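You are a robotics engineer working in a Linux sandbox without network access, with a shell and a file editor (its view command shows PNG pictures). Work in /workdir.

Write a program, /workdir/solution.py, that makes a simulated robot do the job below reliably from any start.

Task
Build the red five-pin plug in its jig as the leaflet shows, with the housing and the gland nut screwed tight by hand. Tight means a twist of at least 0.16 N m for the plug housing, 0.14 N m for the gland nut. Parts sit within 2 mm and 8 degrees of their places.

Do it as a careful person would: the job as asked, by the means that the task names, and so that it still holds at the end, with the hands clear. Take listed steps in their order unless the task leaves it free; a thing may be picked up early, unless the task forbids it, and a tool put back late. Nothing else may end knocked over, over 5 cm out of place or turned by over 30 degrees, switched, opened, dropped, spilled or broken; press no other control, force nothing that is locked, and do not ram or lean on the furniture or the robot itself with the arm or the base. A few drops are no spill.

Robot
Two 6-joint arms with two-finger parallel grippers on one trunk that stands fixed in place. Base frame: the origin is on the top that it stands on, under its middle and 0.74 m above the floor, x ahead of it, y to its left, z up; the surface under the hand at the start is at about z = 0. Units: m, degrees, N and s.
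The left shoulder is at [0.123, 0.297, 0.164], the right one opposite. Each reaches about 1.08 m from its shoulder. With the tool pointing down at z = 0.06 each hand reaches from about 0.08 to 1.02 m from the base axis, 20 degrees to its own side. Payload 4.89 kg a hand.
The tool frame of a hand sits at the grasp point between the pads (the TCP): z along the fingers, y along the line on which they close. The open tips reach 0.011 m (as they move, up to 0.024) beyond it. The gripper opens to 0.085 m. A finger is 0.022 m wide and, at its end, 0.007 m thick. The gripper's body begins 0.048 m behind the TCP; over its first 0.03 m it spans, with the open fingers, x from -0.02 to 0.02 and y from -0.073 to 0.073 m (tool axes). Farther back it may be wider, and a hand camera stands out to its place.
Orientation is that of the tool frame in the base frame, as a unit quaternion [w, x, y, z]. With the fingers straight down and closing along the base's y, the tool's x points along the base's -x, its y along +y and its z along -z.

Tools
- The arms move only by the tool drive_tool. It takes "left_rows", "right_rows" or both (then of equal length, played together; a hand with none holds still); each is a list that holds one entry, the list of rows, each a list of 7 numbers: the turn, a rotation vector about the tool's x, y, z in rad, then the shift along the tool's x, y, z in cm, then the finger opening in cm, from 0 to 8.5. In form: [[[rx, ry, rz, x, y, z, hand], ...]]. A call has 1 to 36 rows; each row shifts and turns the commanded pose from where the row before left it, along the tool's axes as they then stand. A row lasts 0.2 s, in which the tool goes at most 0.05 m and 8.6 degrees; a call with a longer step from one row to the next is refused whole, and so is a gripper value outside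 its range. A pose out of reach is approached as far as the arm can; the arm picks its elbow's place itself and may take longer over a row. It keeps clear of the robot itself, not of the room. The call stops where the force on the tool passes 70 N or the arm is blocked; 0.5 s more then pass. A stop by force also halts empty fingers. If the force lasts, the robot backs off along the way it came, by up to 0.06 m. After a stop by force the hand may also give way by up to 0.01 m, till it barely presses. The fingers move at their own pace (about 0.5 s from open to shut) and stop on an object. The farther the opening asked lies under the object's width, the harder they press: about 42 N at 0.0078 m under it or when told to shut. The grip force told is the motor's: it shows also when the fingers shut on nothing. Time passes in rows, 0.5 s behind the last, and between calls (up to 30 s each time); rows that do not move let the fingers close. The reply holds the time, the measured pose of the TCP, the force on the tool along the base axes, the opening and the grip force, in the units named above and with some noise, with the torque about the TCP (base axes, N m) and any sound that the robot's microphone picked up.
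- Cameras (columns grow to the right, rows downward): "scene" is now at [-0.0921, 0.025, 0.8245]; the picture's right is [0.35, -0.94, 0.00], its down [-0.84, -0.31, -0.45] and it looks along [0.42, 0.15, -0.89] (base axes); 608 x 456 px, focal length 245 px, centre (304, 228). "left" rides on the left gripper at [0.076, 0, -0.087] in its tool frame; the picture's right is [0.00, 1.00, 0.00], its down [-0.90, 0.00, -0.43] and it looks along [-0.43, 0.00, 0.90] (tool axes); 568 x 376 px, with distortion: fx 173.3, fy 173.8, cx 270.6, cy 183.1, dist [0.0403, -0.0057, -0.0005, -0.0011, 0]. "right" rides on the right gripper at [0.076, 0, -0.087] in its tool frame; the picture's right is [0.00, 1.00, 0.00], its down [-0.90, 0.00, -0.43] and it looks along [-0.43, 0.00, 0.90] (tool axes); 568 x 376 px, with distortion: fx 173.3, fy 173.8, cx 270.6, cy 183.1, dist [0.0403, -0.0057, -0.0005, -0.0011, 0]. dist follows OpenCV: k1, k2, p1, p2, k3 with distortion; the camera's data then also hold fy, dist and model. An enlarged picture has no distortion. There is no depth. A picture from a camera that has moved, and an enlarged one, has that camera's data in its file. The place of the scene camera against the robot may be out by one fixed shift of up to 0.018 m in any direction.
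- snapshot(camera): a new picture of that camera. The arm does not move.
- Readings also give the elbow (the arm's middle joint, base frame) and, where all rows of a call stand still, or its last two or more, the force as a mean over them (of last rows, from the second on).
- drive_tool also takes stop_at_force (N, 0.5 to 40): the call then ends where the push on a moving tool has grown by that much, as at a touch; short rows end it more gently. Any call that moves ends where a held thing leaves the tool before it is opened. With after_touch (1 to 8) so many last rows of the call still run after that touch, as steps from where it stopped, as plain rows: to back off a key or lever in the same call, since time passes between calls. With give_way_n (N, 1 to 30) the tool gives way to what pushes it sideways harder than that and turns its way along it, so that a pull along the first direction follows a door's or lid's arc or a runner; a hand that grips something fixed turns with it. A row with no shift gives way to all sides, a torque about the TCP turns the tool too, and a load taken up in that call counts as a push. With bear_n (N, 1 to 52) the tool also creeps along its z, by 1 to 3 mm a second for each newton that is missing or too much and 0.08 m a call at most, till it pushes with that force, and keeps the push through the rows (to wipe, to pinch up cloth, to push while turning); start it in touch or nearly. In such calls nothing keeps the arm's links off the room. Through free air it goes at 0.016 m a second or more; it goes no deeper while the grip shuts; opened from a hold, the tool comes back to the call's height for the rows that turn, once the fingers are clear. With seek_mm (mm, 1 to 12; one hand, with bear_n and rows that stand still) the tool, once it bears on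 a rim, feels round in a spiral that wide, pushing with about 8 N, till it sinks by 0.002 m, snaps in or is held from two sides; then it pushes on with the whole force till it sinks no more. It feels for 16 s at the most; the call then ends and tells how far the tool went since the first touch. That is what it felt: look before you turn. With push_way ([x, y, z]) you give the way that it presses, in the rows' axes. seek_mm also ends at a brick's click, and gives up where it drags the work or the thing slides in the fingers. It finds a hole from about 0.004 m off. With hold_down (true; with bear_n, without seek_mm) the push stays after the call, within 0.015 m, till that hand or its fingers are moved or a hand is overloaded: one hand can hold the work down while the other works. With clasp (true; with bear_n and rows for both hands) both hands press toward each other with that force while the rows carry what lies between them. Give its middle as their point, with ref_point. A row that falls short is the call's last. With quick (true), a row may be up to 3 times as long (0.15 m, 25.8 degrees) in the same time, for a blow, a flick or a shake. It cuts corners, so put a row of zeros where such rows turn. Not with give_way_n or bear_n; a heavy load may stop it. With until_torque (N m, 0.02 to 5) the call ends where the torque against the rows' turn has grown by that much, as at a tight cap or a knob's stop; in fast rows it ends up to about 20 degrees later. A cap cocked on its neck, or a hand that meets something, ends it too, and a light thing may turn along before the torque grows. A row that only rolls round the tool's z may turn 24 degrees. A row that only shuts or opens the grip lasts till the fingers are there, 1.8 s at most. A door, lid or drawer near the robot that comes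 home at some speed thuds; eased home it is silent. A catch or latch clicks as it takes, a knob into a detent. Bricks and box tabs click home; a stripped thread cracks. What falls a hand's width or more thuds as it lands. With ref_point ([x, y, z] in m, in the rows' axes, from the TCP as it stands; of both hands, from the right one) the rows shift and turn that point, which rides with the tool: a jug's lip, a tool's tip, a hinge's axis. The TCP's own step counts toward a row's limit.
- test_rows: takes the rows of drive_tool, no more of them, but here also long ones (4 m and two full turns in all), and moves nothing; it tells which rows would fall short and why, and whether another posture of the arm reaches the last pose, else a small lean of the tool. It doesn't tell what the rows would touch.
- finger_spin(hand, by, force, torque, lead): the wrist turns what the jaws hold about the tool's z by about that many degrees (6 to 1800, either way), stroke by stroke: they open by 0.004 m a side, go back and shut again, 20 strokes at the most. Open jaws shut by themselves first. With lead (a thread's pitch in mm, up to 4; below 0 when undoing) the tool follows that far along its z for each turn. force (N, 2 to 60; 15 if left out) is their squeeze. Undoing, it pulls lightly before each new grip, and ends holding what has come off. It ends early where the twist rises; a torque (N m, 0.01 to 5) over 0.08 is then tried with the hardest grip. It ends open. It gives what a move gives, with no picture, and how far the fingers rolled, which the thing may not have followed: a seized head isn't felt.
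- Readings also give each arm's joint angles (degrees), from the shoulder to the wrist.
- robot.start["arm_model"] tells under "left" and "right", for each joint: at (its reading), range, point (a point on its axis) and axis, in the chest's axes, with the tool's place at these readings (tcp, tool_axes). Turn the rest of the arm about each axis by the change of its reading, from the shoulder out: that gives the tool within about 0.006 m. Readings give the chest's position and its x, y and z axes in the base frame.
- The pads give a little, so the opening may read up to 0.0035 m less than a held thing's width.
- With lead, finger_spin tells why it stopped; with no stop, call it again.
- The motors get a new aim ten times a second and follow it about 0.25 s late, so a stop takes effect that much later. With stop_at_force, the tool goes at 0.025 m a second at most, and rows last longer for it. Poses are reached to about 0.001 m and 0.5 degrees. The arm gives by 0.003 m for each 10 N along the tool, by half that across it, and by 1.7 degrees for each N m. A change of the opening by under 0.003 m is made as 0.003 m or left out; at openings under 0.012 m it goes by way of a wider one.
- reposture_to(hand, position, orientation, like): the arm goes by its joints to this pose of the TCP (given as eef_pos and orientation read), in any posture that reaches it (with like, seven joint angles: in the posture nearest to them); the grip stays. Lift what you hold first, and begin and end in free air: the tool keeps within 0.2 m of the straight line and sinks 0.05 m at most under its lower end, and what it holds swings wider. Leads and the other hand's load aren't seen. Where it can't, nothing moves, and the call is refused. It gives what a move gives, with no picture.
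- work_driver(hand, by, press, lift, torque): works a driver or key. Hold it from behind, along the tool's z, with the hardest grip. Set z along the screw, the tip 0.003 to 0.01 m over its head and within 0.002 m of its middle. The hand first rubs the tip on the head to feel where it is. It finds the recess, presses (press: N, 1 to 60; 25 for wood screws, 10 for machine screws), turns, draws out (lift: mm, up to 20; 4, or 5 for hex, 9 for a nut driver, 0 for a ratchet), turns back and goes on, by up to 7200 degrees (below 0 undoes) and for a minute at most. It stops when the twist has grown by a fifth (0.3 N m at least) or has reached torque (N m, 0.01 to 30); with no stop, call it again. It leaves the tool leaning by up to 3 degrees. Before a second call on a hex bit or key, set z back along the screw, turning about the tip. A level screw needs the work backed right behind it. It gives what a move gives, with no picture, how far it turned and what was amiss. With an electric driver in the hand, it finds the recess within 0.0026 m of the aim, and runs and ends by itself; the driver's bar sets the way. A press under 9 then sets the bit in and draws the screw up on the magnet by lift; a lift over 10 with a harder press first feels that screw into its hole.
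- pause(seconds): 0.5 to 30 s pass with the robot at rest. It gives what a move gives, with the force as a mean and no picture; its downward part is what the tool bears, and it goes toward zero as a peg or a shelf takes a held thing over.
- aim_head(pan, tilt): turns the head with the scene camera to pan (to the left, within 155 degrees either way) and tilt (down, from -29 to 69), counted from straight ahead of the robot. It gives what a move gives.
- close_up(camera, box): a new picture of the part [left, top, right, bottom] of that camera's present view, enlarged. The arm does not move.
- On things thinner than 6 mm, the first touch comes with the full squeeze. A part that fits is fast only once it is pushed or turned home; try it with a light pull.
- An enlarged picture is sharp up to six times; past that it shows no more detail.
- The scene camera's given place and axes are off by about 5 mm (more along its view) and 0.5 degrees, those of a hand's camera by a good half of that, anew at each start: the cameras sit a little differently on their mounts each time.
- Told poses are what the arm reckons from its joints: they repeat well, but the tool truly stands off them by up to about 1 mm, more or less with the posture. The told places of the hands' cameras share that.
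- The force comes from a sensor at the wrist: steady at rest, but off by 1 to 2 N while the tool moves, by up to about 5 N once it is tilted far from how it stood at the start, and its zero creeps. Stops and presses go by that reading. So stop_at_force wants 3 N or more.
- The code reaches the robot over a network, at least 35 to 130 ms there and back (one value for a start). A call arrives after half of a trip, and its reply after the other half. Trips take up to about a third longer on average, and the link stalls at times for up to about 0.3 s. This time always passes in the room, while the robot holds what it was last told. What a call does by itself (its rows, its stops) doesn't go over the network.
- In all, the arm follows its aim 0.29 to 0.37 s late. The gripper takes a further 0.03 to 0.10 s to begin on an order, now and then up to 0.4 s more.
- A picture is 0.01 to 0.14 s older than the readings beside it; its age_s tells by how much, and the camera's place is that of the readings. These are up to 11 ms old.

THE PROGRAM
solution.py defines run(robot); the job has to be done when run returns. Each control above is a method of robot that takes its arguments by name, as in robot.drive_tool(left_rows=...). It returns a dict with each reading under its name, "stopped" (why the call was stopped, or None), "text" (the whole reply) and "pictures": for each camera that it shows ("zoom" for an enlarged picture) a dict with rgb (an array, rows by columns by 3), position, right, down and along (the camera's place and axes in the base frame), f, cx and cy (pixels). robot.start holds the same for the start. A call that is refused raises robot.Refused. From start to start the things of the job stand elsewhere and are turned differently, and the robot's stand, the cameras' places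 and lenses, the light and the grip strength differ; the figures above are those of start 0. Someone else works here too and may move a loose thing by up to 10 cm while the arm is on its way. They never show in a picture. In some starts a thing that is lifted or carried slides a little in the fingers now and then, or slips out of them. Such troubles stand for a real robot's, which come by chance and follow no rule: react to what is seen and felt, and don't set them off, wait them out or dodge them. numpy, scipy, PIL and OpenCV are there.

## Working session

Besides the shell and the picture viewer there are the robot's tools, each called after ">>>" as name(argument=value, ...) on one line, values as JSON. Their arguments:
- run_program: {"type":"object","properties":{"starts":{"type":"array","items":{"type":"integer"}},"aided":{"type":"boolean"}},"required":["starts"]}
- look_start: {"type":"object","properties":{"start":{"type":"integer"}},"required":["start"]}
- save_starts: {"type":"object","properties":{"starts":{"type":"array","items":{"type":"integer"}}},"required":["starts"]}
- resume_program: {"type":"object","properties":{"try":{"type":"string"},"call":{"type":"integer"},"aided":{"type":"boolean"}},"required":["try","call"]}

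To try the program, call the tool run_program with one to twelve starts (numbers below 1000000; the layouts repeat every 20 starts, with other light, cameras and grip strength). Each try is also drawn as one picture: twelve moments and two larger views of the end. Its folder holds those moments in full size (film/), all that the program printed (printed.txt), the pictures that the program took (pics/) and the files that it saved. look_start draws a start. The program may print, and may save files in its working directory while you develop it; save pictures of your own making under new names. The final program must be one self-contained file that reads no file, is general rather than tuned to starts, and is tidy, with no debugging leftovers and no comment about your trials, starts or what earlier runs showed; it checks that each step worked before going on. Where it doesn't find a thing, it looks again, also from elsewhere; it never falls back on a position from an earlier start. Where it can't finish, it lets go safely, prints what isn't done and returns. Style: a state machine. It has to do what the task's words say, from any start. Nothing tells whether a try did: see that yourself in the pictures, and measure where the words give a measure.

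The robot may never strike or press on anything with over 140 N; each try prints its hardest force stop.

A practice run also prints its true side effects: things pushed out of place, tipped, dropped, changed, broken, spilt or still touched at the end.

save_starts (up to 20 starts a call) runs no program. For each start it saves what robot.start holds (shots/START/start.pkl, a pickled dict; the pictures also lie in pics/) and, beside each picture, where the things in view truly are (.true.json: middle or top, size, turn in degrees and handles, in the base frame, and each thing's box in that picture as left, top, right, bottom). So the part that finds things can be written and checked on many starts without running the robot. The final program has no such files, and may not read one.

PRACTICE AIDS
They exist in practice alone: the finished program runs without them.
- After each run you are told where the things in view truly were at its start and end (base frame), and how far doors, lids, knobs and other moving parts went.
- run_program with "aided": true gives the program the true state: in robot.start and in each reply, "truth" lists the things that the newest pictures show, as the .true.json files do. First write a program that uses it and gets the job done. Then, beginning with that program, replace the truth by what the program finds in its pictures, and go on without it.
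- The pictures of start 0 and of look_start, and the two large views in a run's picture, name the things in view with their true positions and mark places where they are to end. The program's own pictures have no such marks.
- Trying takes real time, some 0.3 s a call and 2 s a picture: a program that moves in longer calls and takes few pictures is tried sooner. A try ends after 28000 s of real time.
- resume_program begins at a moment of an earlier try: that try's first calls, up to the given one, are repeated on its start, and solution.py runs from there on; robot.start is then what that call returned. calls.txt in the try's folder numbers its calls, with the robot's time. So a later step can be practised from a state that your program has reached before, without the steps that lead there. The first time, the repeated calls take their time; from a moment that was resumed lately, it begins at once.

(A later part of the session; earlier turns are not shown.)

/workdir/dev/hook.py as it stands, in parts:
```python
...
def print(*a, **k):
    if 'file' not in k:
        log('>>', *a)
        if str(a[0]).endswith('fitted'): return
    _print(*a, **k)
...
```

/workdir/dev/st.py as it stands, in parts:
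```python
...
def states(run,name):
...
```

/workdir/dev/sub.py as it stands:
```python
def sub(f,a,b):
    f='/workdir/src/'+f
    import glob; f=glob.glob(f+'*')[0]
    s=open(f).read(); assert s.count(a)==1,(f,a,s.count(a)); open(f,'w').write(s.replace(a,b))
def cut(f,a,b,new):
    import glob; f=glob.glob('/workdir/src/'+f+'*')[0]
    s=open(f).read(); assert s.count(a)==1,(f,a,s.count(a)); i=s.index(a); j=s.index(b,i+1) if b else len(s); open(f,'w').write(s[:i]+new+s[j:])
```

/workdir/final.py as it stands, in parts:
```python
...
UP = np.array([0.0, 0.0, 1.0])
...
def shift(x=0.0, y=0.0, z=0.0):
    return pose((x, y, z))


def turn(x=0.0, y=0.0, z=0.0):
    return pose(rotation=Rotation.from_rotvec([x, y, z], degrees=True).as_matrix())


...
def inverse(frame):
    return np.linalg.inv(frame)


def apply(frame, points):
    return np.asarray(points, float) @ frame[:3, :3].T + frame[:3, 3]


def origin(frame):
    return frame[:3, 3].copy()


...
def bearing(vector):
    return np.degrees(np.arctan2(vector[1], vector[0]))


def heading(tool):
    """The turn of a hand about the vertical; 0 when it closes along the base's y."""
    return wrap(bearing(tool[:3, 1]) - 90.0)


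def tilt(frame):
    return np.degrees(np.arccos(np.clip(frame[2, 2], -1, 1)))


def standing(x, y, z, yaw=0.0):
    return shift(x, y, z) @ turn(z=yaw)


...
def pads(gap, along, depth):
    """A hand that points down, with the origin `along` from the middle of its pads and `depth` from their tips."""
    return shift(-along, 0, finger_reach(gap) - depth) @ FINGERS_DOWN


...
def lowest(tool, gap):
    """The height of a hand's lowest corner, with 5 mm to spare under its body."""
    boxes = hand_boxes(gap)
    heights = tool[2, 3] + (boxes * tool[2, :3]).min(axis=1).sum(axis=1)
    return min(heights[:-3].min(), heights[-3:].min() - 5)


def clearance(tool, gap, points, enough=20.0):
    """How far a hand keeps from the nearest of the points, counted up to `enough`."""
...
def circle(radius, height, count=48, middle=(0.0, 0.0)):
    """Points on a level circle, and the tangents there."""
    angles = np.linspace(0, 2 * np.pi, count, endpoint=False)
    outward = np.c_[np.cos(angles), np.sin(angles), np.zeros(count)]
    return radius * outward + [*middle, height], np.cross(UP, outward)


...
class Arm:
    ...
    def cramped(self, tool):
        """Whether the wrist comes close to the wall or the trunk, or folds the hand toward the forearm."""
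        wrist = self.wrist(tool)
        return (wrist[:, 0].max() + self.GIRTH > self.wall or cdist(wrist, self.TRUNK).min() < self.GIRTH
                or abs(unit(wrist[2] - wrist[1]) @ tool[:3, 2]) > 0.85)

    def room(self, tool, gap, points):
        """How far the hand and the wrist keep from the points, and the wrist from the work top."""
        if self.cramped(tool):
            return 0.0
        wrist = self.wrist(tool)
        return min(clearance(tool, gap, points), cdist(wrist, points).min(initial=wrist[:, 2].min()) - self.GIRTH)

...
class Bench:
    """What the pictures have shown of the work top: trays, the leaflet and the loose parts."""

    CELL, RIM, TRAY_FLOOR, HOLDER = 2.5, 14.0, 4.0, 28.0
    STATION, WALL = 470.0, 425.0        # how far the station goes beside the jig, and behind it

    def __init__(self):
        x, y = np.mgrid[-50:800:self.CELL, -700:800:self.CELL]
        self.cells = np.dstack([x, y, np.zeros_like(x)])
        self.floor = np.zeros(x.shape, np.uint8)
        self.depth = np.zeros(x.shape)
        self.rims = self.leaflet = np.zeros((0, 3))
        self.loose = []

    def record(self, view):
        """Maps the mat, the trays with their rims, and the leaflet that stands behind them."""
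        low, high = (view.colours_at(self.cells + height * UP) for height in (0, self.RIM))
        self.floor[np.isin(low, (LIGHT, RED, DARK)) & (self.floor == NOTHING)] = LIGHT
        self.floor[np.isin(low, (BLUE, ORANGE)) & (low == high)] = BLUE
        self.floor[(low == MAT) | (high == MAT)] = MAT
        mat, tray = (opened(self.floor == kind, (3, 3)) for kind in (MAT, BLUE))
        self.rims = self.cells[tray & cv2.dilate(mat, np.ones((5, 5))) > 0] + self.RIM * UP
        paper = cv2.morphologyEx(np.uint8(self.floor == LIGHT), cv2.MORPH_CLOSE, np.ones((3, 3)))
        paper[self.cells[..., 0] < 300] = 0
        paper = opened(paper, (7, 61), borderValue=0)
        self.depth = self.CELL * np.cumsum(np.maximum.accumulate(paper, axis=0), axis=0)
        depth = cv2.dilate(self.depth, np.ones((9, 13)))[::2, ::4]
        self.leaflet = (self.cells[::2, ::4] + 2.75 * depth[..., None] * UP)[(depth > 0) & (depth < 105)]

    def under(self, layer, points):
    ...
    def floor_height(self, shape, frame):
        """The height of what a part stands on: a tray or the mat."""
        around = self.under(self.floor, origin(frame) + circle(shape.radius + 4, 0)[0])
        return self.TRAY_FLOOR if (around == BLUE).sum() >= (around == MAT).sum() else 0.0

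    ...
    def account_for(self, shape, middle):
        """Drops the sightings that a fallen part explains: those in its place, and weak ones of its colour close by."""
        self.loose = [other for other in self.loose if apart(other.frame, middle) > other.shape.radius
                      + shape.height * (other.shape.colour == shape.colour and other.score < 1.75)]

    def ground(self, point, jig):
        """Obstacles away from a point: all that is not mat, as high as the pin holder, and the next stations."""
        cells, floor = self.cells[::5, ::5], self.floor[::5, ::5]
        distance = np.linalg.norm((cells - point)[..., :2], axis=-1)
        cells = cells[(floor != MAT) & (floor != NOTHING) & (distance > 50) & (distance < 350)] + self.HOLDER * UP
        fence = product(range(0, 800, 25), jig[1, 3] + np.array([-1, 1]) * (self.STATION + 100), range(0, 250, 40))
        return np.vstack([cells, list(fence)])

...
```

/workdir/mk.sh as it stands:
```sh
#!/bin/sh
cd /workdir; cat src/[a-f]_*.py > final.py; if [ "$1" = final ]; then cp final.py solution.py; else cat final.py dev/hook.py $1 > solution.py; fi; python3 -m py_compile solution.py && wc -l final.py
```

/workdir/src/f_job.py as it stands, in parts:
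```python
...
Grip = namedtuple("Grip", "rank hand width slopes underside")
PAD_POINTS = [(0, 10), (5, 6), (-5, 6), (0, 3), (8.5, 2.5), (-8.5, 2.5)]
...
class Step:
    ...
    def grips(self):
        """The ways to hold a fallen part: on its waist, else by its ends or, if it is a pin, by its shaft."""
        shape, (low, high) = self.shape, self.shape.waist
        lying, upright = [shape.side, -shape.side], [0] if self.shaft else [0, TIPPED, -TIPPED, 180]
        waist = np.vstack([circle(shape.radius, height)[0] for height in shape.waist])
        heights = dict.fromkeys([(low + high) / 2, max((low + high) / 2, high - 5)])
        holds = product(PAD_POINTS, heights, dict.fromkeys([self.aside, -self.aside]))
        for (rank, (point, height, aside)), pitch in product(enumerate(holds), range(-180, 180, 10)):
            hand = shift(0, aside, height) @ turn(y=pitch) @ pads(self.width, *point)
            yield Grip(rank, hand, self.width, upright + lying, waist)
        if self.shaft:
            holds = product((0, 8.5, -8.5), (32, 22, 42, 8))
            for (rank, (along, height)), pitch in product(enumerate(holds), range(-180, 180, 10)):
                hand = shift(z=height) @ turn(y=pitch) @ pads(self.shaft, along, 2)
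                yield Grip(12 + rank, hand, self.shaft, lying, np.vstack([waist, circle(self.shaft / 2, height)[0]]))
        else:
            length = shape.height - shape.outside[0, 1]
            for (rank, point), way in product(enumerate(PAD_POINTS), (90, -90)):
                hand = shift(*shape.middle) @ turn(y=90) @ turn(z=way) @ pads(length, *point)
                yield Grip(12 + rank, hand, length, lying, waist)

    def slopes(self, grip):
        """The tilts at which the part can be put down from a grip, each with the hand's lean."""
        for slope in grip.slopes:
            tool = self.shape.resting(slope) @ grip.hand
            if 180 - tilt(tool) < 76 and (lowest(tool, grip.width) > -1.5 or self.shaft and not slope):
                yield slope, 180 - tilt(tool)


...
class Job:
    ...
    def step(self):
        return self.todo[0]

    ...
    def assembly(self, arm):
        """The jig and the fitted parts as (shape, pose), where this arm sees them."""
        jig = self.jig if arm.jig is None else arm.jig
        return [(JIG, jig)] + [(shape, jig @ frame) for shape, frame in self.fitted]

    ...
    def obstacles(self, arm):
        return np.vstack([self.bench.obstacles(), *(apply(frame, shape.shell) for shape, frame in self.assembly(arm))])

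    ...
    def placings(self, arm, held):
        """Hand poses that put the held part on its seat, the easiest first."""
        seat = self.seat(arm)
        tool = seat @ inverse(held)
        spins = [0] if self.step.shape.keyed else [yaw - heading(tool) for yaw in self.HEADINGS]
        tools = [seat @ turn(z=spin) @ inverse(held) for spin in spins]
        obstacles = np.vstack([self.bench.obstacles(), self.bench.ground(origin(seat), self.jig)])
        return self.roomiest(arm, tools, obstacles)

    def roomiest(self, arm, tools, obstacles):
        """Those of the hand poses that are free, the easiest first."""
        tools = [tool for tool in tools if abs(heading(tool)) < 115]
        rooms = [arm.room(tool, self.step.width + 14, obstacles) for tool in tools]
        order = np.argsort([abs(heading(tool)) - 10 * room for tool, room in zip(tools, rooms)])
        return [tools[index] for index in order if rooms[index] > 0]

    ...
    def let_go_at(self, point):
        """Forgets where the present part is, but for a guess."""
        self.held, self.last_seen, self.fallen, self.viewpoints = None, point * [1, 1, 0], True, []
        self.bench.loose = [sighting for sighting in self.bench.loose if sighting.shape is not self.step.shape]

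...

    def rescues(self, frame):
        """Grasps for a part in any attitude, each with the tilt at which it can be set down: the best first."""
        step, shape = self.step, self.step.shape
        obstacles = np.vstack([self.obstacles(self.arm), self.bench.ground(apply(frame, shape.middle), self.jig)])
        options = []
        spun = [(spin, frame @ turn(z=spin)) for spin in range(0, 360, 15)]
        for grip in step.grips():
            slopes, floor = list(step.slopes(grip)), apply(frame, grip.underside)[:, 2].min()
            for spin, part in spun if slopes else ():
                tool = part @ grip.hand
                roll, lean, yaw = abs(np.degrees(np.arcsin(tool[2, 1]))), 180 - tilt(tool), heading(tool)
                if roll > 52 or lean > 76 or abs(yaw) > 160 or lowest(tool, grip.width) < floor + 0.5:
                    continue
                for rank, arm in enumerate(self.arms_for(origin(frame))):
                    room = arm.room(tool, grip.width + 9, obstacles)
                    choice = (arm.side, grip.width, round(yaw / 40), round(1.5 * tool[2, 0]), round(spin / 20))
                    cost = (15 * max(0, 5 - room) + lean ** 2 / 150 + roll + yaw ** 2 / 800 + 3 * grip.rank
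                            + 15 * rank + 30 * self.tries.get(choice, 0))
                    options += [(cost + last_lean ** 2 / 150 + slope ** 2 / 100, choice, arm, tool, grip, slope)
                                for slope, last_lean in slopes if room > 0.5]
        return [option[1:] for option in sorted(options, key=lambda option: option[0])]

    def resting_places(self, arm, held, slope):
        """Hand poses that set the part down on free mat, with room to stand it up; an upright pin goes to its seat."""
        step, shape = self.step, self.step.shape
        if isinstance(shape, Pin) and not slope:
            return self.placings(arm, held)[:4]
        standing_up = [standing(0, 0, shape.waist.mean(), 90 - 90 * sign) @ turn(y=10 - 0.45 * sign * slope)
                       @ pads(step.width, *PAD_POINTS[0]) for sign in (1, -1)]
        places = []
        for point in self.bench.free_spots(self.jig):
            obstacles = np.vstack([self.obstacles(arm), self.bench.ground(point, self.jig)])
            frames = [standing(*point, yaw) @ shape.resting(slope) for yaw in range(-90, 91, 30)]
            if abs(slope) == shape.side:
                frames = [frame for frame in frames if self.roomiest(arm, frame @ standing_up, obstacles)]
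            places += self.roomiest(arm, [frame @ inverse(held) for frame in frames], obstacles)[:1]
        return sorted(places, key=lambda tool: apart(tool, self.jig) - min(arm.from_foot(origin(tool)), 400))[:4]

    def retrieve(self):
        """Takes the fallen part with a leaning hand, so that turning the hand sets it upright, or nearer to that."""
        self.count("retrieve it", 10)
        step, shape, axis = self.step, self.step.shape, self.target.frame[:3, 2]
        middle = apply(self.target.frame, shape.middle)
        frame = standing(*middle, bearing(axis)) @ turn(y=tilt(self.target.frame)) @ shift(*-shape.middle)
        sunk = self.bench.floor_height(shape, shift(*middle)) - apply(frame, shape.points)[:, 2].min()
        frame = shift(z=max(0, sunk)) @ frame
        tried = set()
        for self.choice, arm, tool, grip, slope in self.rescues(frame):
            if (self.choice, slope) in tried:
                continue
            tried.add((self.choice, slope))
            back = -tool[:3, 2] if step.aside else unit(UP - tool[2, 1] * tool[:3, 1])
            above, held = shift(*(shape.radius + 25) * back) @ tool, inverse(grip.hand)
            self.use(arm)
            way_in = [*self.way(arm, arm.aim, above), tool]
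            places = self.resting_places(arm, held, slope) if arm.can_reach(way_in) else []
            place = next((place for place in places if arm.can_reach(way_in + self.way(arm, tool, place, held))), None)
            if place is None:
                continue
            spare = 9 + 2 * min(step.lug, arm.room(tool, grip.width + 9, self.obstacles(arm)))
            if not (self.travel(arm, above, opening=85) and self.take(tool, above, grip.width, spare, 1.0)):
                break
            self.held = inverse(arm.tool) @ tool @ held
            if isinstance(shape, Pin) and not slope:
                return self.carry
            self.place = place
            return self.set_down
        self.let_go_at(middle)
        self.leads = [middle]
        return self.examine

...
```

View /workdir/v.png

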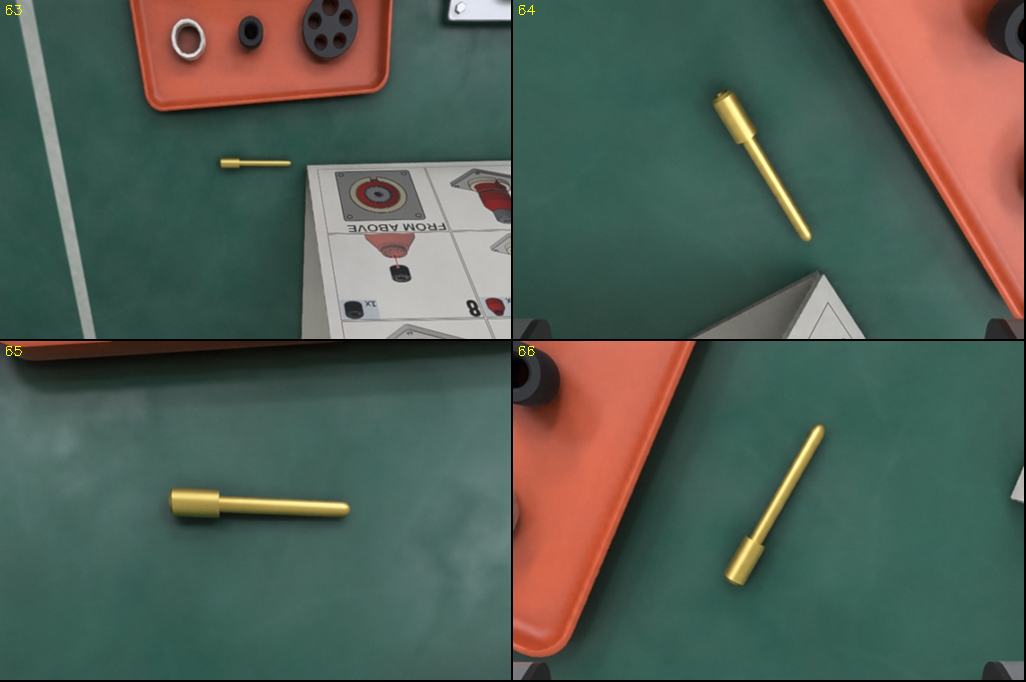

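```bash
cd /workdir && cat dev/sub.py dev/st.py && python3 - <<'EOF'
exec(open('/workdir/dev/sub.py').read())
sub('e', '''        self.leaflet = (self.cells[::2, ::4] + 2.75 * depth[..., None] * UP)[(depth > 0) & (depth < 105)]
''', '''        roof = 2.75 * np.minimum(depth, self.TENT - depth)
        self.leaflet = (self.cells[::2, ::4] + roof[..., None] * UP)[roof > 0]
''')
sub('e', '''    STATION, WALL = 470.0, 425.0        # how far the station goes beside the jig, and behind it
''', '''    STATION, WALL = 470.0, 425.0        # how far the station goes beside the jig, and behind it
    TENT = 213.0                        # the leaflet's depth from foot to foot, with a margin
''')
EOF
./mk.sh
```

```text
def sub(f,a,b):
    f='/workdir/src/'+f
    import glob; f=glob.glob(f+'*')[0]
    s=open(f).read(); assert s.count(a)==1,(f,a,s.count(a)); open(f,'w').write(s.replace(a,b))
def cut(f,a,b,new):
    import glob; f=glob.glob('/workdir/src/'+f+'*')[0]
    s=open(f).read(); assert s.count(a)==1,(f,a,s.count(a)); i=s.index(a); j=s.index(b,i+1) if b else len(s); open(f,'w').write(s[:i]+new+s[j:])
exec(open('/workdir/dev/off.py').read())
import re
os.makedirs('/tmp/x',exist_ok=True); os.chdir('/tmp/x')
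SH = {v.name: v for v in (JIG, SHROUD, GASKET, EARTH_PIN, THIN_PIN, RETAINER, HOUSING, SEAL, RING, NUT)}
_h=open('/workdir/dev/hook.py').read(); G={}
exec(_h[_h.index('def restore'):_h.index('RESUME = None')])
def states(run,name):
    run=glob.glob('/workdir/runs/'+run)[0]; L=open(run+'/log.txt').read().split('\n')
    for i,l in enumerate(L):
        if l.startswith(name+' '):
            n=int(re.search(r'#(\d+)',l).group(1)); pics=[]
            for m in L[i+1:]:
                if re.match('[A-Z]',m): break
                if 'picture p' in m: pics.append(run+'/'+m.split()[1]+'.pkl')
            yield restore(None,run+'/s%03d.pkl'%n)[0],pics
1709 final.py
```

```bash
cd /workdir && cat dev/off.py | head -20; cat > dev/t41.py <<'EOF'
exec(open('/workdir/dev/st.py').read())
import collections
def hd(t): return '%s h%.0f p%.0f r%.0f' % (origin(t).round().astype(int), heading(t), np.degrees(np.arcsin(t[2, 0])), np.degrees(np.arcsin(t[2, 1])))
for a in sys.argv[1:]:
    run,name,k=a.split(':'); j=[j for j,p in states(run,'RETRIEVE') if j.step.shape.name.startswith(name)][int(k)]; sh=j.step.shape; step=j.step
    middle=apply(j.target.frame,sh.middle); axis=j.target.frame[:3,2]; j.bench.account_for(sh,shift(*middle))
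    frame = standing(*middle, bearing(axis)) @ turn(y=tilt(j.target.frame)) @ shift(*-sh.middle)
    frame = shift(z=max(0, j.bench.floor_height(sh, shift(*middle)) - apply(frame, sh.points)[:, 2].min())) @ frame
    print(a,'jig',origin(j.jig).round(),'yaw %.0f'%bearing(j.jig[:3,0]),'tip',origin(frame).round(),'head',apply(frame,[0,0,67]).round(), 'feet', j.left.foot, len(j.rescues(frame)))
    sets=dict(asm=np.vstack([apply(f, s.shell) for s, f in j.assembly(j.arm)]),rims=j.bench.rims,leaf=j.bench.leaflet,loose=np.vstack([apply(f, s.shell) for _, s, f in j.bench.loose]),ground=j.bench.ground(middle,j.jig))
    out=[]
    for grip in step.grips():
        slopes, floor = list(step.slopes(grip)), apply(frame, grip.underside)[:, 2].min()
        for spin in range(0,360,15) if slopes else ():
            tool = frame @ turn(z=spin) @ grip.hand
            roll, lean, yaw = abs(np.degrees(np.arcsin(tool[2, 1]))), 180 - tilt(tool), heading(tool)
            if roll > 52 or lean > 76 or abs(yaw) > 160 or lowest(tool, grip.width) < floor + 0.5: continue
            r={k:clearance(tool,grip.width+9,v) for k,v in sets.items()}
            r4={k:clearance(tool,grip.width+4,v) for k,v in sets.items()}
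            cr=[(arm.cramped(tool), round(arm.room(tool,grip.width+9,np.vstack(list(sets.values()))),1)) for arm in j.arms]
            out.append((min(r4.values()),min(r.values()),hd(tool),grip.width,grip.rank,{k:round(v,1) for k,v in r.items() if v<5},cr))
    out.sort(key=lambda o:-o[0]); print(len(out), 'with room:', sum(o[1]>0.5 for o in out), 'narrow:', sum(o[0]>0.5 for o in out))
    for o in out[:3]+[o for o in out if not all(c[0] for c in o[-1])][:3]: print('   %.1f %.1f'%o[:2],*o[2:])
EOF
for a in 051_start163:thin:-1 051_start164:thin:-1 051_start168:thin:-1 051_start172:earth:-1 051_start175:earth:-1 051_start176:thin:-1 048_start156:thin:-1; do python3 dev/t41.py $a > /tmp/o_$a.txt 2>&1 & done; wait; cat /tmp/o_0*.txt | sed 's/np.float64//g; s/np.//g'; nproc
```

```text
import sys,glob,pickle,time,os
for n in ('a_base','b_shapes','c_vision','d_arm','e_bench','f_job'): exec(open(f'/workdir/src/{n}.py').read())
np.set_printoptions(precision=2,suppress=True,linewidth=200)
NAMES={'plug shroud':SHROUD,'plug housing':HOUSING,'gland nut':NUT,'pin retainer':RETAINER,'gasket':GASKET,'cable seal':SEAL,'clamp ring':RING,'thick earth pin':EARTH_PIN,'thin pin':THIN_PIN}
def load(f,mount=None,gap=85):
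    d=pickle.load(open(f,'rb'))
    if 'picture' in d: v=View(d['picture'],d['tcp'],d['gap'],d.get('mount',np.zeros(6)) if mount is None else mount); v.raw=d['picture']['rgb']
    else: v=View(d,d['tcp']*1000,gap,np.zeros(6) if mount is None else mount); v.raw=d['rgb']
    v.d=d; return v
PAL=np.array([[0,0,0],[0,120,0],[0,0,255],[255,128,0],[200,0,0],[255,255,0],[40,40,40],[255,255,255]],np.uint8)
def show(v,items=(),sc=1.5,txt='',crop=None):
    im=cv2.resize(v.raw,None,fx=sc,fy=sc,interpolation=cv2.INTER_CUBIC)
    for sh,fr in items:
        e=Edges(v,sh,fr,.5)
        if not len(e.points): continue
        w=e.match(np.zeros(len(e.points)),.2)[0]
        for u,q in zip((e.pixels+.5)*sc-.5,w): cv2.circle(im,(int(u[0]*16),int(u[1]*16)),13,(0,255,255) if q>.4 else (255,0,255),-1,cv2.LINE_AA,4)
    cv2.putText(im,txt,(4,14),0,.45,(255,255,0),1); return im
def sheet(ims,cols,name='/workdir/v.png'):
    H=max(i.shape[0] for i in ims)+2; W=max(i.shape[1] for i in ims)+2
Traceback (most recent call last):
  File "/workdir/dev/t41.py", line 5, in <module>
    run,name,k=a.split(':'); j=[j for j,p in states(run,'RETRIEVE') if j.step.shape.name.startswith(name)][int(k)]; sh=j.step.shape; step=j.step
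                               ~~~~~~~~~~~~~~~~~~~~~~~~~~~~~~~~~~~~~~~~~~~~~~~~~~~~~~~~~~~~~~~~~~~~~~~~~~~^^^^^^^^
IndexError: list index out of range
051_start163:thin:-1 jig [200. 100.  12.] yaw 180 tip [207.  46.  15.] head [151.  82.  16.] feet [ 60. 420.] 0
145 with room: 0 narrow: 0
   0.0 0.0 [159  76  38] h148 p-2 r0 8.6 6 {'asm': (0.0)} [(False_, (0.0)), (False_, (0.0))]
   0.0 0.0 [159  76  38] h-32 p2 r0 8.6 6 {'asm': (0.0)} [(False_, (0.0)), (False_, (0.0))]
   0.0 0.0 [156  78  38] h148 p-2 r0 8.6 7 {'asm': (0.0)} [(False_, (0.0)), (False_, (0.0))]
   0.0 0.0 [159  76  38] h148 p-2 r0 8.6 6 {'asm': (0.0)} [(False_, (0.0)), (False_, (0.0))]
   0.0 0.0 [159  76  38] h-32 p2 r0 8.6 6 {'asm': (0.0)} [(False_, (0.0)), (False_, (0.0))]
   0.0 0.0 [156  78  38] h148 p-2 r0 8.6 7 {'asm': (0.0)} [(False_, (0.0)), (False_, (0.0))]
051_start164:thin:-1 jig [250. 100.  12.] yaw -180 tip [208. 172.   2.] head [274. 184.   7.] feet [ 60. 420.] 0
49 with room: 0 narrow: 0
   0.0 0.0 [263 182  28] h10 p-4 r0 8.6 6 {'asm': (0.0), 'rims': (0.0)} [(False_, (0.0)), (False_, (0.0))]
   0.0 0.0 [267 183  28] h10 p6 r0 8.6 6 {'asm': (0.0), 'rims': (0.0)} [(False_, (0.0)), (False_, (0.0))]
   0.0 0.0 [266 183  28] h10 p-4 r0 8.6 7 {'asm': (0.0), 'rims': (0.0)} [(False_, (0.0)), (False_, (0.0))]
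   0.0 0.0 [263 182  28] h10 p-4 r0 8.6 6 {'asm': (0.0), 'rims': (0.0)} [(False_, (0.0)), (False_, (0.0))]
   0.0 0.0 [267 183  28] h10 p6 r0 8.6 6 {'asm': (0.0), 'rims': (0.0)} [(False_, (0.0)), (False_, (0.0))]
   0.0 0.0 [266 183  28] h10 p-4 r0 8.6 7 {'asm': (0.0), 'rims': (0.0)} [(False_, (0.0)), (False_, (0.0))]
051_start168:thin:-1 jig [300.   0.  11.] yaw 180 tip [185. -71.   2.] head [195.  -5.   5.] feet [ 60. 420.] 0
109 with room: 0 narrow: 0
   0.0 0.0 [194 -15  26] h82 p-3 r0 8.6 6 {'rims': (0.0)} [(False_, (0.0)), (False_, (0.0))]
   0.0 0.0 [194 -15  26] h-98 p3 r0 8.6 6 {'rims': (0.0)} [(False_, (0.0)), (False_, (0.0))]
   0.0 0.0 [194 -12  27] h82 p-3 r0 8.6 7 {'rims': (0.0)} [(False_, (0.0)), (False_, (0.0))]
   0.0 0.0 [194 -15  26] h82 p-3 r0 8.6 6 {'rims': (0.0)} [(False_, (0.0)), (False_, (0.0))]
   0.0 0.0 [194 -15  26] h-98 p3 r0 8.6 6 {'rims': (0.0)} [(False_, (0.0)), (False_, (0.0))]
   0.0 0.0 [194 -12  27] h82 p-3 r0 8.6 7 {'rims': (0.0)} [(False_, (0.0)), (False_, (0.0))]
051_start172:earth:-1 jig [250. 150.  12.] yaw 180 tip [174. 239.   4.] head [108. 229.   7.] feet [ 60. 420.] 164
89 with room: 76 narrow: 76
   20.0 20.0 [115 230  28] h9 p-8 r0 11 6 {} [(False_, (20.0)), (False_, (20.0))]
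   20.0 20.0 [118 231  28] h9 p2 r0 11 6 {} [(False_, (20.0)), (False_, (20.0))]
   20.0 20.0 [122 231  27] h9 p12 r0 11 6 {} [(False_, (20.0)), (False_, (20.0))]
   20.0 20.0 [115 230  28] h9 p-8 r0 11 6 {} [(False_, (20.0)), (False_, (20.0))]
   20.0 20.0 [118 231  28] h9 p2 r0 11 6 {} [(False_, (20.0)), (False_, (20.0))]
   20.0 20.0 [122 231  27] h9 p12 r0 11 6 {} [(False_, (20.0)), (False_, (20.0))]
051_start175:earth:-1 jig [200. -50.  12.] yaw -180 tip [ 195. -110.   14.] head [143. -68.  18.] feet [ 60. 420.] 0
171 with room: 0 narrow: 2
   1.8 0.0 [135 -61  35] h141 p67 r0 11 9 {'asm': (0.0), 'ground': (3.5)} [(False_, (-51.0)), (True_, 0.0)]
   1.8 0.0 [137 -63  37] h141 p57 r0 11 9 {'asm': (0.0)} [(True_, 0.0), (True_, 0.0)]
   0.4 0.0 [140 -66  39] h141 p47 r0 11 9 {'asm': (0.0)} [(True_, 0.0), (True_, 0.0)]
   1.8 0.0 [135 -61  35] h141 p67 r0 11 9 {'asm': (0.0), 'ground': (3.5)} [(False_, (-51.0)), (True_, 0.0)]
   0.2 0.0 [138 -63  34] h141 p67 r0 11 8 {'asm': (0.0), 'ground': (2.3)} [(False_, (-51.9)), (True_, 0.0)]
   0.0 0.0 [154 -77  39] h141 p-13 r0 11 6 {'asm': (0.0)} [(False_, (0.0)), (False_, (0.0))]
051_start176:thin:-1 jig [300.  -0.  12.] yaw 180 tip [265. -59.   2.] head [331. -71.   6.] feet [ 60. 420.] 0
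55 with room: 0 narrow: 0
   0.0 0.0 [320 -69  27] h-10 p-3 r0 8.6 6 {'asm': (0.0), 'rims': (2.9)} [(False_, (0.0)), (False_, (0.0))]
   0.0 0.0 [323 -70  27] h-10 p-3 r0 8.6 7 {'asm': (0.0), 'rims': (0.5)} [(False_, (0.0)), (False_, (0.0))]
   0.0 0.0 [327 -70  27] h-10 p7 r0 8.6 7 {'asm': (0.0), 'rims': (0.0), 'ground': (3.6)} [(False_, (0.0)), (False_, (0.0))]
   0.0 0.0 [320 -69  27] h-10 p-3 r0 8.6 6 {'asm': (0.0), 'rims': (2.9)} [(False_, (0.0)), (False_, (0.0))]
   0.0 0.0 [323 -70  27] h-10 p-3 r0 8.6 7 {'asm': (0.0), 'rims': (0.5)} [(False_, (0.0)), (False_, (0.0))]
   0.0 0.0 [327 -70  27] h-10 p7 r0 8.6 7 {'asm': (0.0), 'rims': (0.0), 'ground': (3.6)} [(False_, (0.0)), (False_, (0.0))]
2
```

```bash
cd /workdir && grep -n "take \|place \|fallen \|^RETR\|^SET_D" runs/051_start172/log.txt | cut -c1-120 | tail -32 | head -16; sed -n 1,60p src/b_shapes.py; sed -n 95,104p runs/051_start172/log.txt | cut -c1-100 | head -0
```

```text
142:SET_DOWN [shroud] #88 real 405 cpu 99
143:      place [456.6 321.5  31.3] h 60 pitch 74 roll 0 part tilt 26
167:      take left [456.5 322.4  51.5] h -75 pitch 0 roll 0 shorts 0
204:      take left [262.5 332.1  31.6] h 0 pitch 30 roll 0 shorts 0
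252:      take right [201.1 -51.9  87.5] h -45 pitch 0 roll 0 shorts 0
292:      fallen 2.20 [229.1 100.6  15.9] tilt 84.1 toward 133
293:RETRIEVE [earth pin] #172 real 732 cpu 172
296:      take right [247.8  80.5  37.2] h -47 pitch 26 roll 0 shorts 1
302:SET_DOWN [earth pin] #180 real 770 cpu 175
303:      place [276.  250.   28.1] h 0 pitch 22 roll 0 part tilt 88
328:      fallen 2.28 [249.9 250.7   5.1] tilt 86.5 toward -180
329:RETRIEVE [earth pin] #197 real 958 cpu 220
336:      take left [227.4 250.6  28.4] h 0 pitch 4 roll 0 shorts 4
357:      fallen 0.15 [234.4 235.2  38.6] tilt 62.3 toward 84
373:      fallen 1.99 [140.9 234.5   4.3] tilt 86.1 toward -171
374:RETRIEVE [earth pin] #253 real 1230 cpu 290
# ---------------------------------------------------------------- shapes

NOTHING, MAT, BLUE, ORANGE, RED, BRASS, DARK, LIGHT, GLEAM, SHADE = range(10)
HOLE_CIRCLE = 13.25
HOLE_SPOTS = HOLE_CIRCLE * np.array([[np.cos(a), np.sin(a)] for a in np.radians(72.0 * np.arange(5))])


def circle(radius, height, count=48, middle=(0.0, 0.0)):
    """Points on a level circle, and the tangents there."""
    angles = np.linspace(0, 2 * np.pi, count, endpoint=False)
    outward = np.c_[np.cos(angles), np.sin(angles), np.zeros(count)]
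    return radius * outward + [*middle, height], np.cross(UP, outward)


def line(start, end, spacing=1.5):
    """Points on a straight line, and the tangents there."""
    start, end = np.asarray(start, float), np.asarray(end, float)
    count = max(2, int(np.linalg.norm(end - start) / spacing))
    shares = (np.arange(count)[:, None] + 0.5) / count
    return start + shares * (end - start), np.tile(unit(end - start), (count, 1))


class Shape:
    """A turned part: its outside and its bore as (radius, height) from the foot up.

    `holes` are the radii of the five pin holes, `lines` further straight edges,
    and `top` is (height, colour) where the upper end has a colour of its own.
    `side` is the tilt at which it rests when it has fallen over; a `reversible`
    one is the same either way up.
    """

    SECTOR = 72

    def __init__(self, name, colour, outside, bore=(), holes=(), lines=(), top=None, side=90, reversible=False):
        self.name, self.colour, self.top, self.side, self.reversible = name, colour, top, side, reversible
        self.outside, self.bore = np.array(outside, float), np.array(bore, float).reshape(-1, 2)
        self.holes = list(zip(HOLE_SPOTS, holes))
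        self.radius, self.height = self.outside.max(axis=0)
        self.middle = UP * (self.outside[0, 1] + self.height) / 2
        self.waist = self.outside[self.outside[:, 0] > self.radius - 0.3][[0, -1], 1]
        self.keyed = bool(holes or lines)
        self.plain = Shape(name, colour, outside, bore, top=top) if self.keyed else self
        rims = [(r, z, (0, 0)) for r, z in (*self.outside, *self.bore)]
        under = self.bore[:, 1].max(initial=0.8)
        for middle, radius in self.holes:
            rims += [(radius, self.height - 0.8, middle), (radius + 0.75, self.height, middle), (radius, under, middle)]
        spacing = np.clip(self.radius / 12, 0.8, 2.5)
        edges = [circle(r, z, int(max(16, 2 * np.pi * r / spacing)), middle) for r, z, middle in rims]
        edges += [line(*ends) for ends in lines]
        self.points, self.tangents = (np.vstack(column) for column in zip(*edges))
        levels = np.linspace(0, self.height, int(self.height / 5) + 2)
        wall = [circle(np.interp(z, *self.outside.T[::-1]), z, int(self.radius) + 8)[0] for z in levels]
        lid = [circle(r, self.height, int(1.5 * r) + 2)[0] for r in np.arange(3, self.outside[-1, 0] - 2, 4)]
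        self.shell = np.vstack(wall + lid if self.height > 10 else wall)

    def contains(self, points, skin=0.25):
        x, y, z = np.moveaxis(points, -1, 0)
        distance = np.hypot(x, y)
        inside = (z > skin) & (z < self.height - skin)
        for level in (z - skin, z + skin):
```

```bash
cd /workdir && sed -n 328,356p runs/051_start172/log.txt | cut -c1-170; sed -n 319,341p runs/051_start177/log.txt | cut -c1-170; sed -n 361,372p runs/051_start177/log.txt | cut -c1-170
```

```text
      fallen 2.28 [249.9 250.7   5.1] tilt 86.5 toward -180
RETRIEVE [earth pin] #197 real 958 cpu 220
   #200 475s drive l [339.3 529.5 329.7] gap 85.2 F [0.0, -0.9, -0.3] Tz 0.0  
      miss [-0.7 -0.3 -0.3] 0.3 deg 
   #203 476s drive r [ 340.4 -230.1  330.7] gap 20.7 F [0.2, 0.0, 0.2] Tz 0.01  
      miss [0.4 0.1 0.7] 0.3 deg 
   #206 483s drive l [228.3 250.8  59.4] gap 85.2 F [-0.2, -0.4, 0.4] Tz -0.01  
      miss [0.9 0.2 0.5] 0.2 deg 
      take left [227.4 250.6  28.4] h 0 pitch 4 roll 0 shorts 4
   #207 484s drive l [228.4 250.   58.4] gap 20.1 F [-0.5, 0.2, 0.2] Tz 0.0  
      miss [ 1.  -0.6 -0.5] 0.3 deg 
   #208 486s drive l [227.4 250.6  58.4] gap 20.1 F [0.3, -0.3, 0.0] Tz -0.01  
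      miss [ 0.   0.  -0.5] 0.1 deg 
   #209 488s drive l [227.2 250.9  34.7] gap 20.1 F [-0.1, -0.2, 0.0] Tz -0.01  
   #210 490s drive l [227.3 250.8  27.9] gap 20.1 F [-0.2, -0.7, 0.4] Tz -0.01  
   #211 492s drive l [227.2 250.8  27.9] gap 0.0 F [-0.3, -0.6, 0.3] Tz -0.01  
   #212 493s drive l [227.2 250.8  27.8] gap 20.1 F [-0.2, -0.4, 0.1] Tz -0.01  
   #213 494s drive l [227.5 250.9  59.3] gap 20.1 F [0.3, -0.2, -0.6] Tz -0.01  
      miss [0.1 0.3 0.4] 0.1 deg 
EXAMINE [earth pin] #213 real 1008 cpu 222
   #215 498s drive l [250.  250.4 114.6] gap 85.2 F [0.5, -1.0, 0.0] Tz -0.01  
      miss [ 0.1 -0.3 -0.4] 0.4 deg 
   picture p041 at [249.9 250.7   5.1]
   #218 502s drive l [349.8 250.8 115. ] gap 85.2 F [-0.3, -0.3, -0.1] Tz -0.01  
      miss [-0.1  0.1 -0. ] 0.4 deg 
   picture p042 at [249.9 250.7   5.1]
   #221 506s drive l [264.3 226.3 111.3] gap 85.2 F [0.0, -0.2, 0.1] Tz -0.03  
      miss [0.2 0.2 0. ] 0.2 deg 
   picture p043 at [249.9 250.7   5.1]
      fallen 1.99 [ 401.9 -249.6    3.4] tilt 87.6 toward -119
RETRIEVE [earth pin] #199 real 809 cpu 200
   #202 432s drive r [ 388.1 -273.    59.9] gap 85.3 F [-0.1, -0.3, -0.5] Tz 0.06  
      miss [-0.8 -0.3  0. ] 0.1 deg 
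      take right [ 388.9 -272.7   29.3] h 61 pitch -28 roll 0 shorts 0
   #203 433s drive r [ 388.8 -273.1   60. ] gap 20.1 F [0.0, 0.5, -1.2] Tz 0.03  
      miss [-0.1 -0.4  0.1] 0.1 deg 
   #204 435s drive r [ 389.  -272.5   35.6] gap 20.1 F [-0.7, -0.1, -1.0] Tz 0.02  
   #205 437s drive r [ 389.2 -272.6   28.5] gap 20.1 F [-0.6, 0.2, -0.8] Tz 0.01  
   #206 438s drive r [ 389.2 -272.5   28.5] gap 0.0 F [-0.6, -0.2, -0.8] Tz 0.02  
   #207 440s drive r [ 389.2 -272.5   28.4] gap 20.1 F [-0.2, 0.3, -1.0] Tz 0.02  
   #208 441s drive r [ 388.6 -272.6   60. ] gap 20.1 F [-0.5, -0.2, -1.6] Tz 0.03  
      miss [-0.3  0.1  0.1] 0.2 deg 
EXAMINE [earth pin] #208 real 841 cpu 202
   #210 443s drive r [ 402.6 -249.2  114.6] gap 85.3 F [-0.2, -0.4, 0.0] Tz -0.03  
      miss [0.7 0.4 0.1] 0.4 deg 
   picture p040 at [ 401.9 -249.6    3.4]
   #213 446s drive r [ 502.2 -249.8  114.3] gap 85.3 F [-0.2, -0.2, -0.5] Tz -0.01  
      miss [ 0.3 -0.2 -0.2] 0.3 deg 
   picture p041 at [ 401.9 -249.6    3.4]
   #216 450s drive r [ 402.2 -249.6  114.8] gap 85.3 F [-0.1, 0.1, -0.3] Tz -0.02  
      miss [ 0.3 -0.   0.3] 0.3 deg 
   picture p042 at [ 401.9 -249.6    3.4]
      fallen 1.97 [ 362.  -324.     3.5] tilt 87.2 toward -119
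RETRIEVE [earth pin] #229 real 1127 cpu 284
   #234 542s drive r [ 351.1 -343.2   60.3] gap 85.3 F [0.0, -0.1, -0.3] Tz 0.05  
      miss [0.1 0.2 0. ] 0.2 deg 
      take right [ 351.  -343.4   29.7] h 61 pitch -17 roll 0 shorts 2
   #235 543s drive r [ 351.1 -343.2   60.2] gap 20.4 F [0.3, 0.4, 0.0] Tz 0.04  
      miss [ 0.1  0.2 -0.1] 0.2 deg 
   #236 545s drive r [ 351.3 -343.4   35.9] gap 20.4 F [-0.4, -0.2, -0.7] Tz 0.03  
   #237 547s drive r [ 351.2 -343.5   29.6] gap 20.4 F [-0.6, -0.1, -0.6] Tz 0.03  
   #238 548s drive r [ 351.2 -343.5   29.6] gap 10.9 F [-0.3, -0.3, -0.5] Tz 0.02  
CARRY [earth pin] #238 real 1170 cpu 286
   #242 553s drive r [192.7  21.9 143.6] gap 10.9 F [1.1, 0.5, -0.9] Tz -0.19  
```

```bash
cd /workdir && cp -r src /tmp/src_051 && python3 - <<'EOF'
exec(open('/workdir/dev/sub.py').read())
sub('f','''        """The ways to hold a fallen part: on its waist, else by its ends or, if it is a pin, by its shaft."""''',
 '''        """The ways to hold a fallen part: on its waist, by its ends or, if it is a pin, by its shaft."""''')
cut('f','''        if self.shaft:
            holds = product((0, 8.5''','''    def slopes(self''','''        length = shape.height - shape.outside[0, 1]
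        points = [(along, 1.5) for along in (0, 5, -5, 8, -8)] if self.shaft else PAD_POINTS
        for (rank, point), way in product(enumerate(points), (90, -90)):
            hand = shift(*shape.middle) @ turn(y=90) @ turn(z=way) @ pads(length, *point)
            yield Grip(12 + rank, hand, length, lying, waist)
        holds = product((0, 8.5, -8.5), (32, 22, 42, 8)) if self.shaft else ()
        for (rank, (along, height)), pitch in product(enumerate(holds), range(-180, 180, 10)):
            hand = shift(z=height) @ turn(y=pitch) @ pads(self.shaft, along, 2)
            yield Grip(12 + rank, hand, self.shaft, lying, np.vstack([waist, circle(self.shaft / 2, height)[0]]))

''')
sub('f','''        return self.roomiest(arm, tools, obstacles)

    def roomiest(self, arm, tools, obstacles):''','''        return self.roomiest(arm, tools, self.step.width, obstacles)

    @staticmethod
    def roomiest(arm, tools, width, obstacles):''')
sub('f','arm.room(tool, self.step.width + 14, obstacles) for tool in tools]','arm.room(tool, width + 14, obstacles) for tool in tools]')
sub('f','''    def resting_places(self, arm, held, slope):''','''    def resting_places(self, arm, grip, slope):''')
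sub('f','''        step, shape = self.step, self.step.shape
        if isinstance(shape, Pin) and not slope:
            return self.placings''','''        step, shape, held = self.step, self.step.shape, inverse(grip.hand)
        if isinstance(shape, Pin) and not slope:
            return self.placings''')
sub('f','self.roomiest(arm, frame @ standing_up, obstacles)','self.roomiest(arm, frame @ standing_up, step.width, obstacles)')
sub('f','self.roomiest(arm, [frame @ inverse(held) for frame in frames], obstacles)','self.roomiest(arm, [frame @ grip.hand for frame in frames], grip.width, obstacles)')
sub('f','''        step, shape, held = self.step, self.step.shape, inverse(grip.hand)
        if isinstance(shape, Pin) and not slope:
            return self.placings(arm, held)[:4]''','''        step, shape = self.step, self.step.shape
        if isinstance(shape, Pin) and not slope:
            return self.placings(arm, inverse(grip.hand))[:4]''')
sub('f','self.resting_places(arm, held, slope)','self.resting_places(arm, grip, slope)')
sub('f','''        step, shape, axis = self.step, self.step.shape, self.target.frame[:3, 2]
        middle = apply(self.target.frame, shape.middle)
        frame = standing(*middle, bearing(axis)) @ turn(y=tilt(self.target.frame)) @ shift(*-shape.middle)
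        sunk = self.bench.floor_height(shape, shift(*middle)) - apply(frame, shape.points)[:, 2].min()
        frame = shift(z=max(0, sunk)) @ frame
        tried = set()
        for self.choice, arm, tool, grip, slope in self.rescues(frame):''','''        step, shape = self.step, self.step.shape
        frame, tried = self.settled(self.target.frame), set()
        for self.choice, arm, tool, grip, slope in self.rescues(frame):''')
sub('f','''        self.let_go_at(middle)
        self.leads = [middle]
        return self.examine''','''        middle = apply(frame, shape.middle)
        self.let_go_at(middle)
        self.leads = [middle]
        return self.examine''')
sub('f','''    def rescues(self, frame):''','''    def settled(self, frame):
        """A fallen part's measured pose, put right by how such a part lies on the floor."""
        shape, slope = self.step.shape, tilt(frame)
        middle, slope = apply(frame, shape.middle), shape.side if abs(slope - shape.side) < 3 else slope
        frame = standing(*middle, bearing(frame[:3, 2])) @ turn(y=slope) @ shift(*-shape.middle)
        sunk = self.bench.floor_height(shape, shift(*middle)) - apply(frame, shape.points)[:, 2].min()
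        return shift(z=max(0, sunk)) @ frame

    def rescues(self, frame):''')
EOF
./mk.sh; cat > dev/t28.py <<'EOF'
exec(open('/workdir/dev/st.py').read())
def hd(t): return '%s h%.0f p%.0f r%.0f' % (origin(t).round().astype(int), heading(t), np.degrees(np.arcsin(t[2, 0])), np.degrees(np.arcsin(t[2, 1])))
for a in sys.argv[1:]:
    run,name,k=a.split(':'); j=[j for j,p in states(run,'RETRIEVE') if j.step.shape.name.startswith(name)][int(k)]; sh=j.step.shape
    middle=apply(j.target.frame,sh.middle); j.bench.account_for(sh,shift(*middle)); frame=j.settled(j.target.frame)
    t=time.time(); R=j.rescues(frame); print(a,len(R),'%.0fs'%(time.time()-t),middle,'tilt %.1f'%tilt(j.target.frame))
    for k,(choice,arm,tool,grip,slope) in enumerate(R[:3]):
        P=j.resting_places(arm,grip,slope); print('  ',choice,hd(tool),slope,'room %.1f'%arm.room(tool,grip.width+9,j.obstacles(arm)),[hd(p) for p in P[:2]])
EOF
(python3 dev/t28.py 051_start163:thin:-1 051_start164:thin:-1 051_start168:thin:-1 > /tmp/o1.txt 2>&1 &  python3 dev/t28.py 051_start175:earth:-1 051_start176:thin:-1 > /tmp/o2.txt 2>&1; wait); cat /tmp/o1.txt /tmp/o2.txt; cat dev/force.py dev/pins.py
```

```text
1714 final.py
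051_start163:thin:-1 4 3s [179.03  63.53  15.53] tilt 88.5
   ('right', np.float64(67.0), 1, 0, 9) [175  56  31] h58 p-0 r2 -88 room 3.1 ['[ 201 -238   20] h90 p0 r2', '[ 103 -234   20] h30 p0 r2']
   ('left', np.float64(67.0), 1, 0, 9) [175  56  31] h58 p-0 r2 -88 room 2.7 ['[ 201 -238   20] h90 p0 r2', '[ 111 -238   20] h90 p0 r2']
   ('right', np.float64(67.0), -3, 0, 9) [175  56  31] h-122 p0 r-2 -88 room 3.1 ['[118 281  20] h0 p0 r-2', '[ 201 -238   20] h-90 p0 r-2']
051_start164:thin:-1 0 2s [240.99 178.36   1.44] tilt 85.9
051_start168:thin:-1 6 2s [190.25 -38.16   2.95] tilt 87.4
   ('right', np.float64(67.0), 0, 0, 9) [198 -40  20] h-8 p-0 r2 -88 room 1.1 ['[438   9  20] h0 p0 r2', '[438 -61  20] h0 p0 r2']
   ('left', np.float64(67.0), 0, 0, 9) [198 -40  20] h-8 p-0 r2 -88 room 1.1 ['[438   9  20] h0 p0 r2', '[438 -61  20] h0 p0 r2']
   ('right', 5, 2, 0, 0) [187 -59  26] h82 p-2 r0 88 room 0.7 ['[430  31  26] h-90 p-2 r0', '[430 -39  26] h-90 p-2 r0']
051_start175:earth:-1 38 3s [169.13 -89.13  16.44] tilt 86.5
   ('right', np.float64(67.0), 1, 0, 9) [170 -89  32] h51 p-0 r2 -88 room 5.7 []
   ('right', np.float64(67.0), 1, 0, 9) [166 -93  32] h51 p-0 r2 -88 room 8.2 []
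   ('right', np.float64(67.0), 1, 0, 9) [173 -86  32] h51 p-0 r2 -88 room 5.0 []
051_start176:thin:-1 0 1s [297.61 -64.94   2.85] tilt 87.2
def _carry(self):
    arm = self.arm
    seed = int(abs(self.robot.start['left_eef_pos'][0] * 1e4 + self.robot.start['pictures']['scene']['f'] * 100))
    rnd = G.setdefault('rnd', np.random.default_rng(seed))
    n = len(self.fitted)
    if G.get('step') == n or rnd.random() > DROP[n]: G['step'] = n; return _real_carry(self)
    G['step'] = n; shape = self.step.shape
    lift = max(self.assembly_top(arm) + 20, self.CARRY) - self.seat(arm)[2, 3]
    way = self.way(arm, arm.aim, shift(z=lift) @ self.placings(arm, self.held)[0], self.held)
    if rnd.random() < NEAR:
        entry = self.assembly_top(arm) + 4 - self.seat(arm)[2, 3]
        p = shift(*rnd.normal(0, 5, 2), min(lift, entry + rnd.uniform(3, 30))) @ self.placings(arm, self.held)[0]
        arm.move(*way, p @ turn(y=rnd.normal(0, 6), x=rnd.normal(0, 4))); arm.grip(85); arm.move(shift(z=30) @ p)
    elif rnd.random() < TUMBLE and shape not in (GASKET, RETAINER) and not isinstance(shape, Pin):
        p = between(way[0], way[-1], rnd.uniform(0.3, 0.7))
        arm.move(way[0], shift(z=25) @ p @ turn(y=rnd.choice([-40, 40]), x=rnd.uniform(-30, 30))); arm.grip(85)
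        arm.move(shift(z=25) @ p)
    else:
        rows = [row for t in way for row in arm.rows_to(t, 35, 8)] + arm.rest_rows(2)
        k = int(rnd.integers(3, len(rows) - 1)); arm.opening = 85
        rows = rows[:k + 2]
        for r in rows[k:]: r[6] = 8.5
        arm.drive(rows); arm.accept_pose()
    arm.grip(0); log('FORCED drop')
    return self.lost
DROP = [.6, .6, .5, .3, .3, .3, .3, .6, .6, .6, .6, .6]; TUMBLE = .15; NEAR = .15
_real_carry = Job.carry; Job.carry = _carry
DROP = [.9, 0, 1, 1, 1, 1, 1, 0, 0, 0, 0, 0]; TUMBLE = 1; NEAR = 0
_ns2 = Job.next_step
def _stop2(self, p):
    n = _ns2(self, p); return n if len(self.fitted) < 7 else None
Job.next_step = _stop2
```

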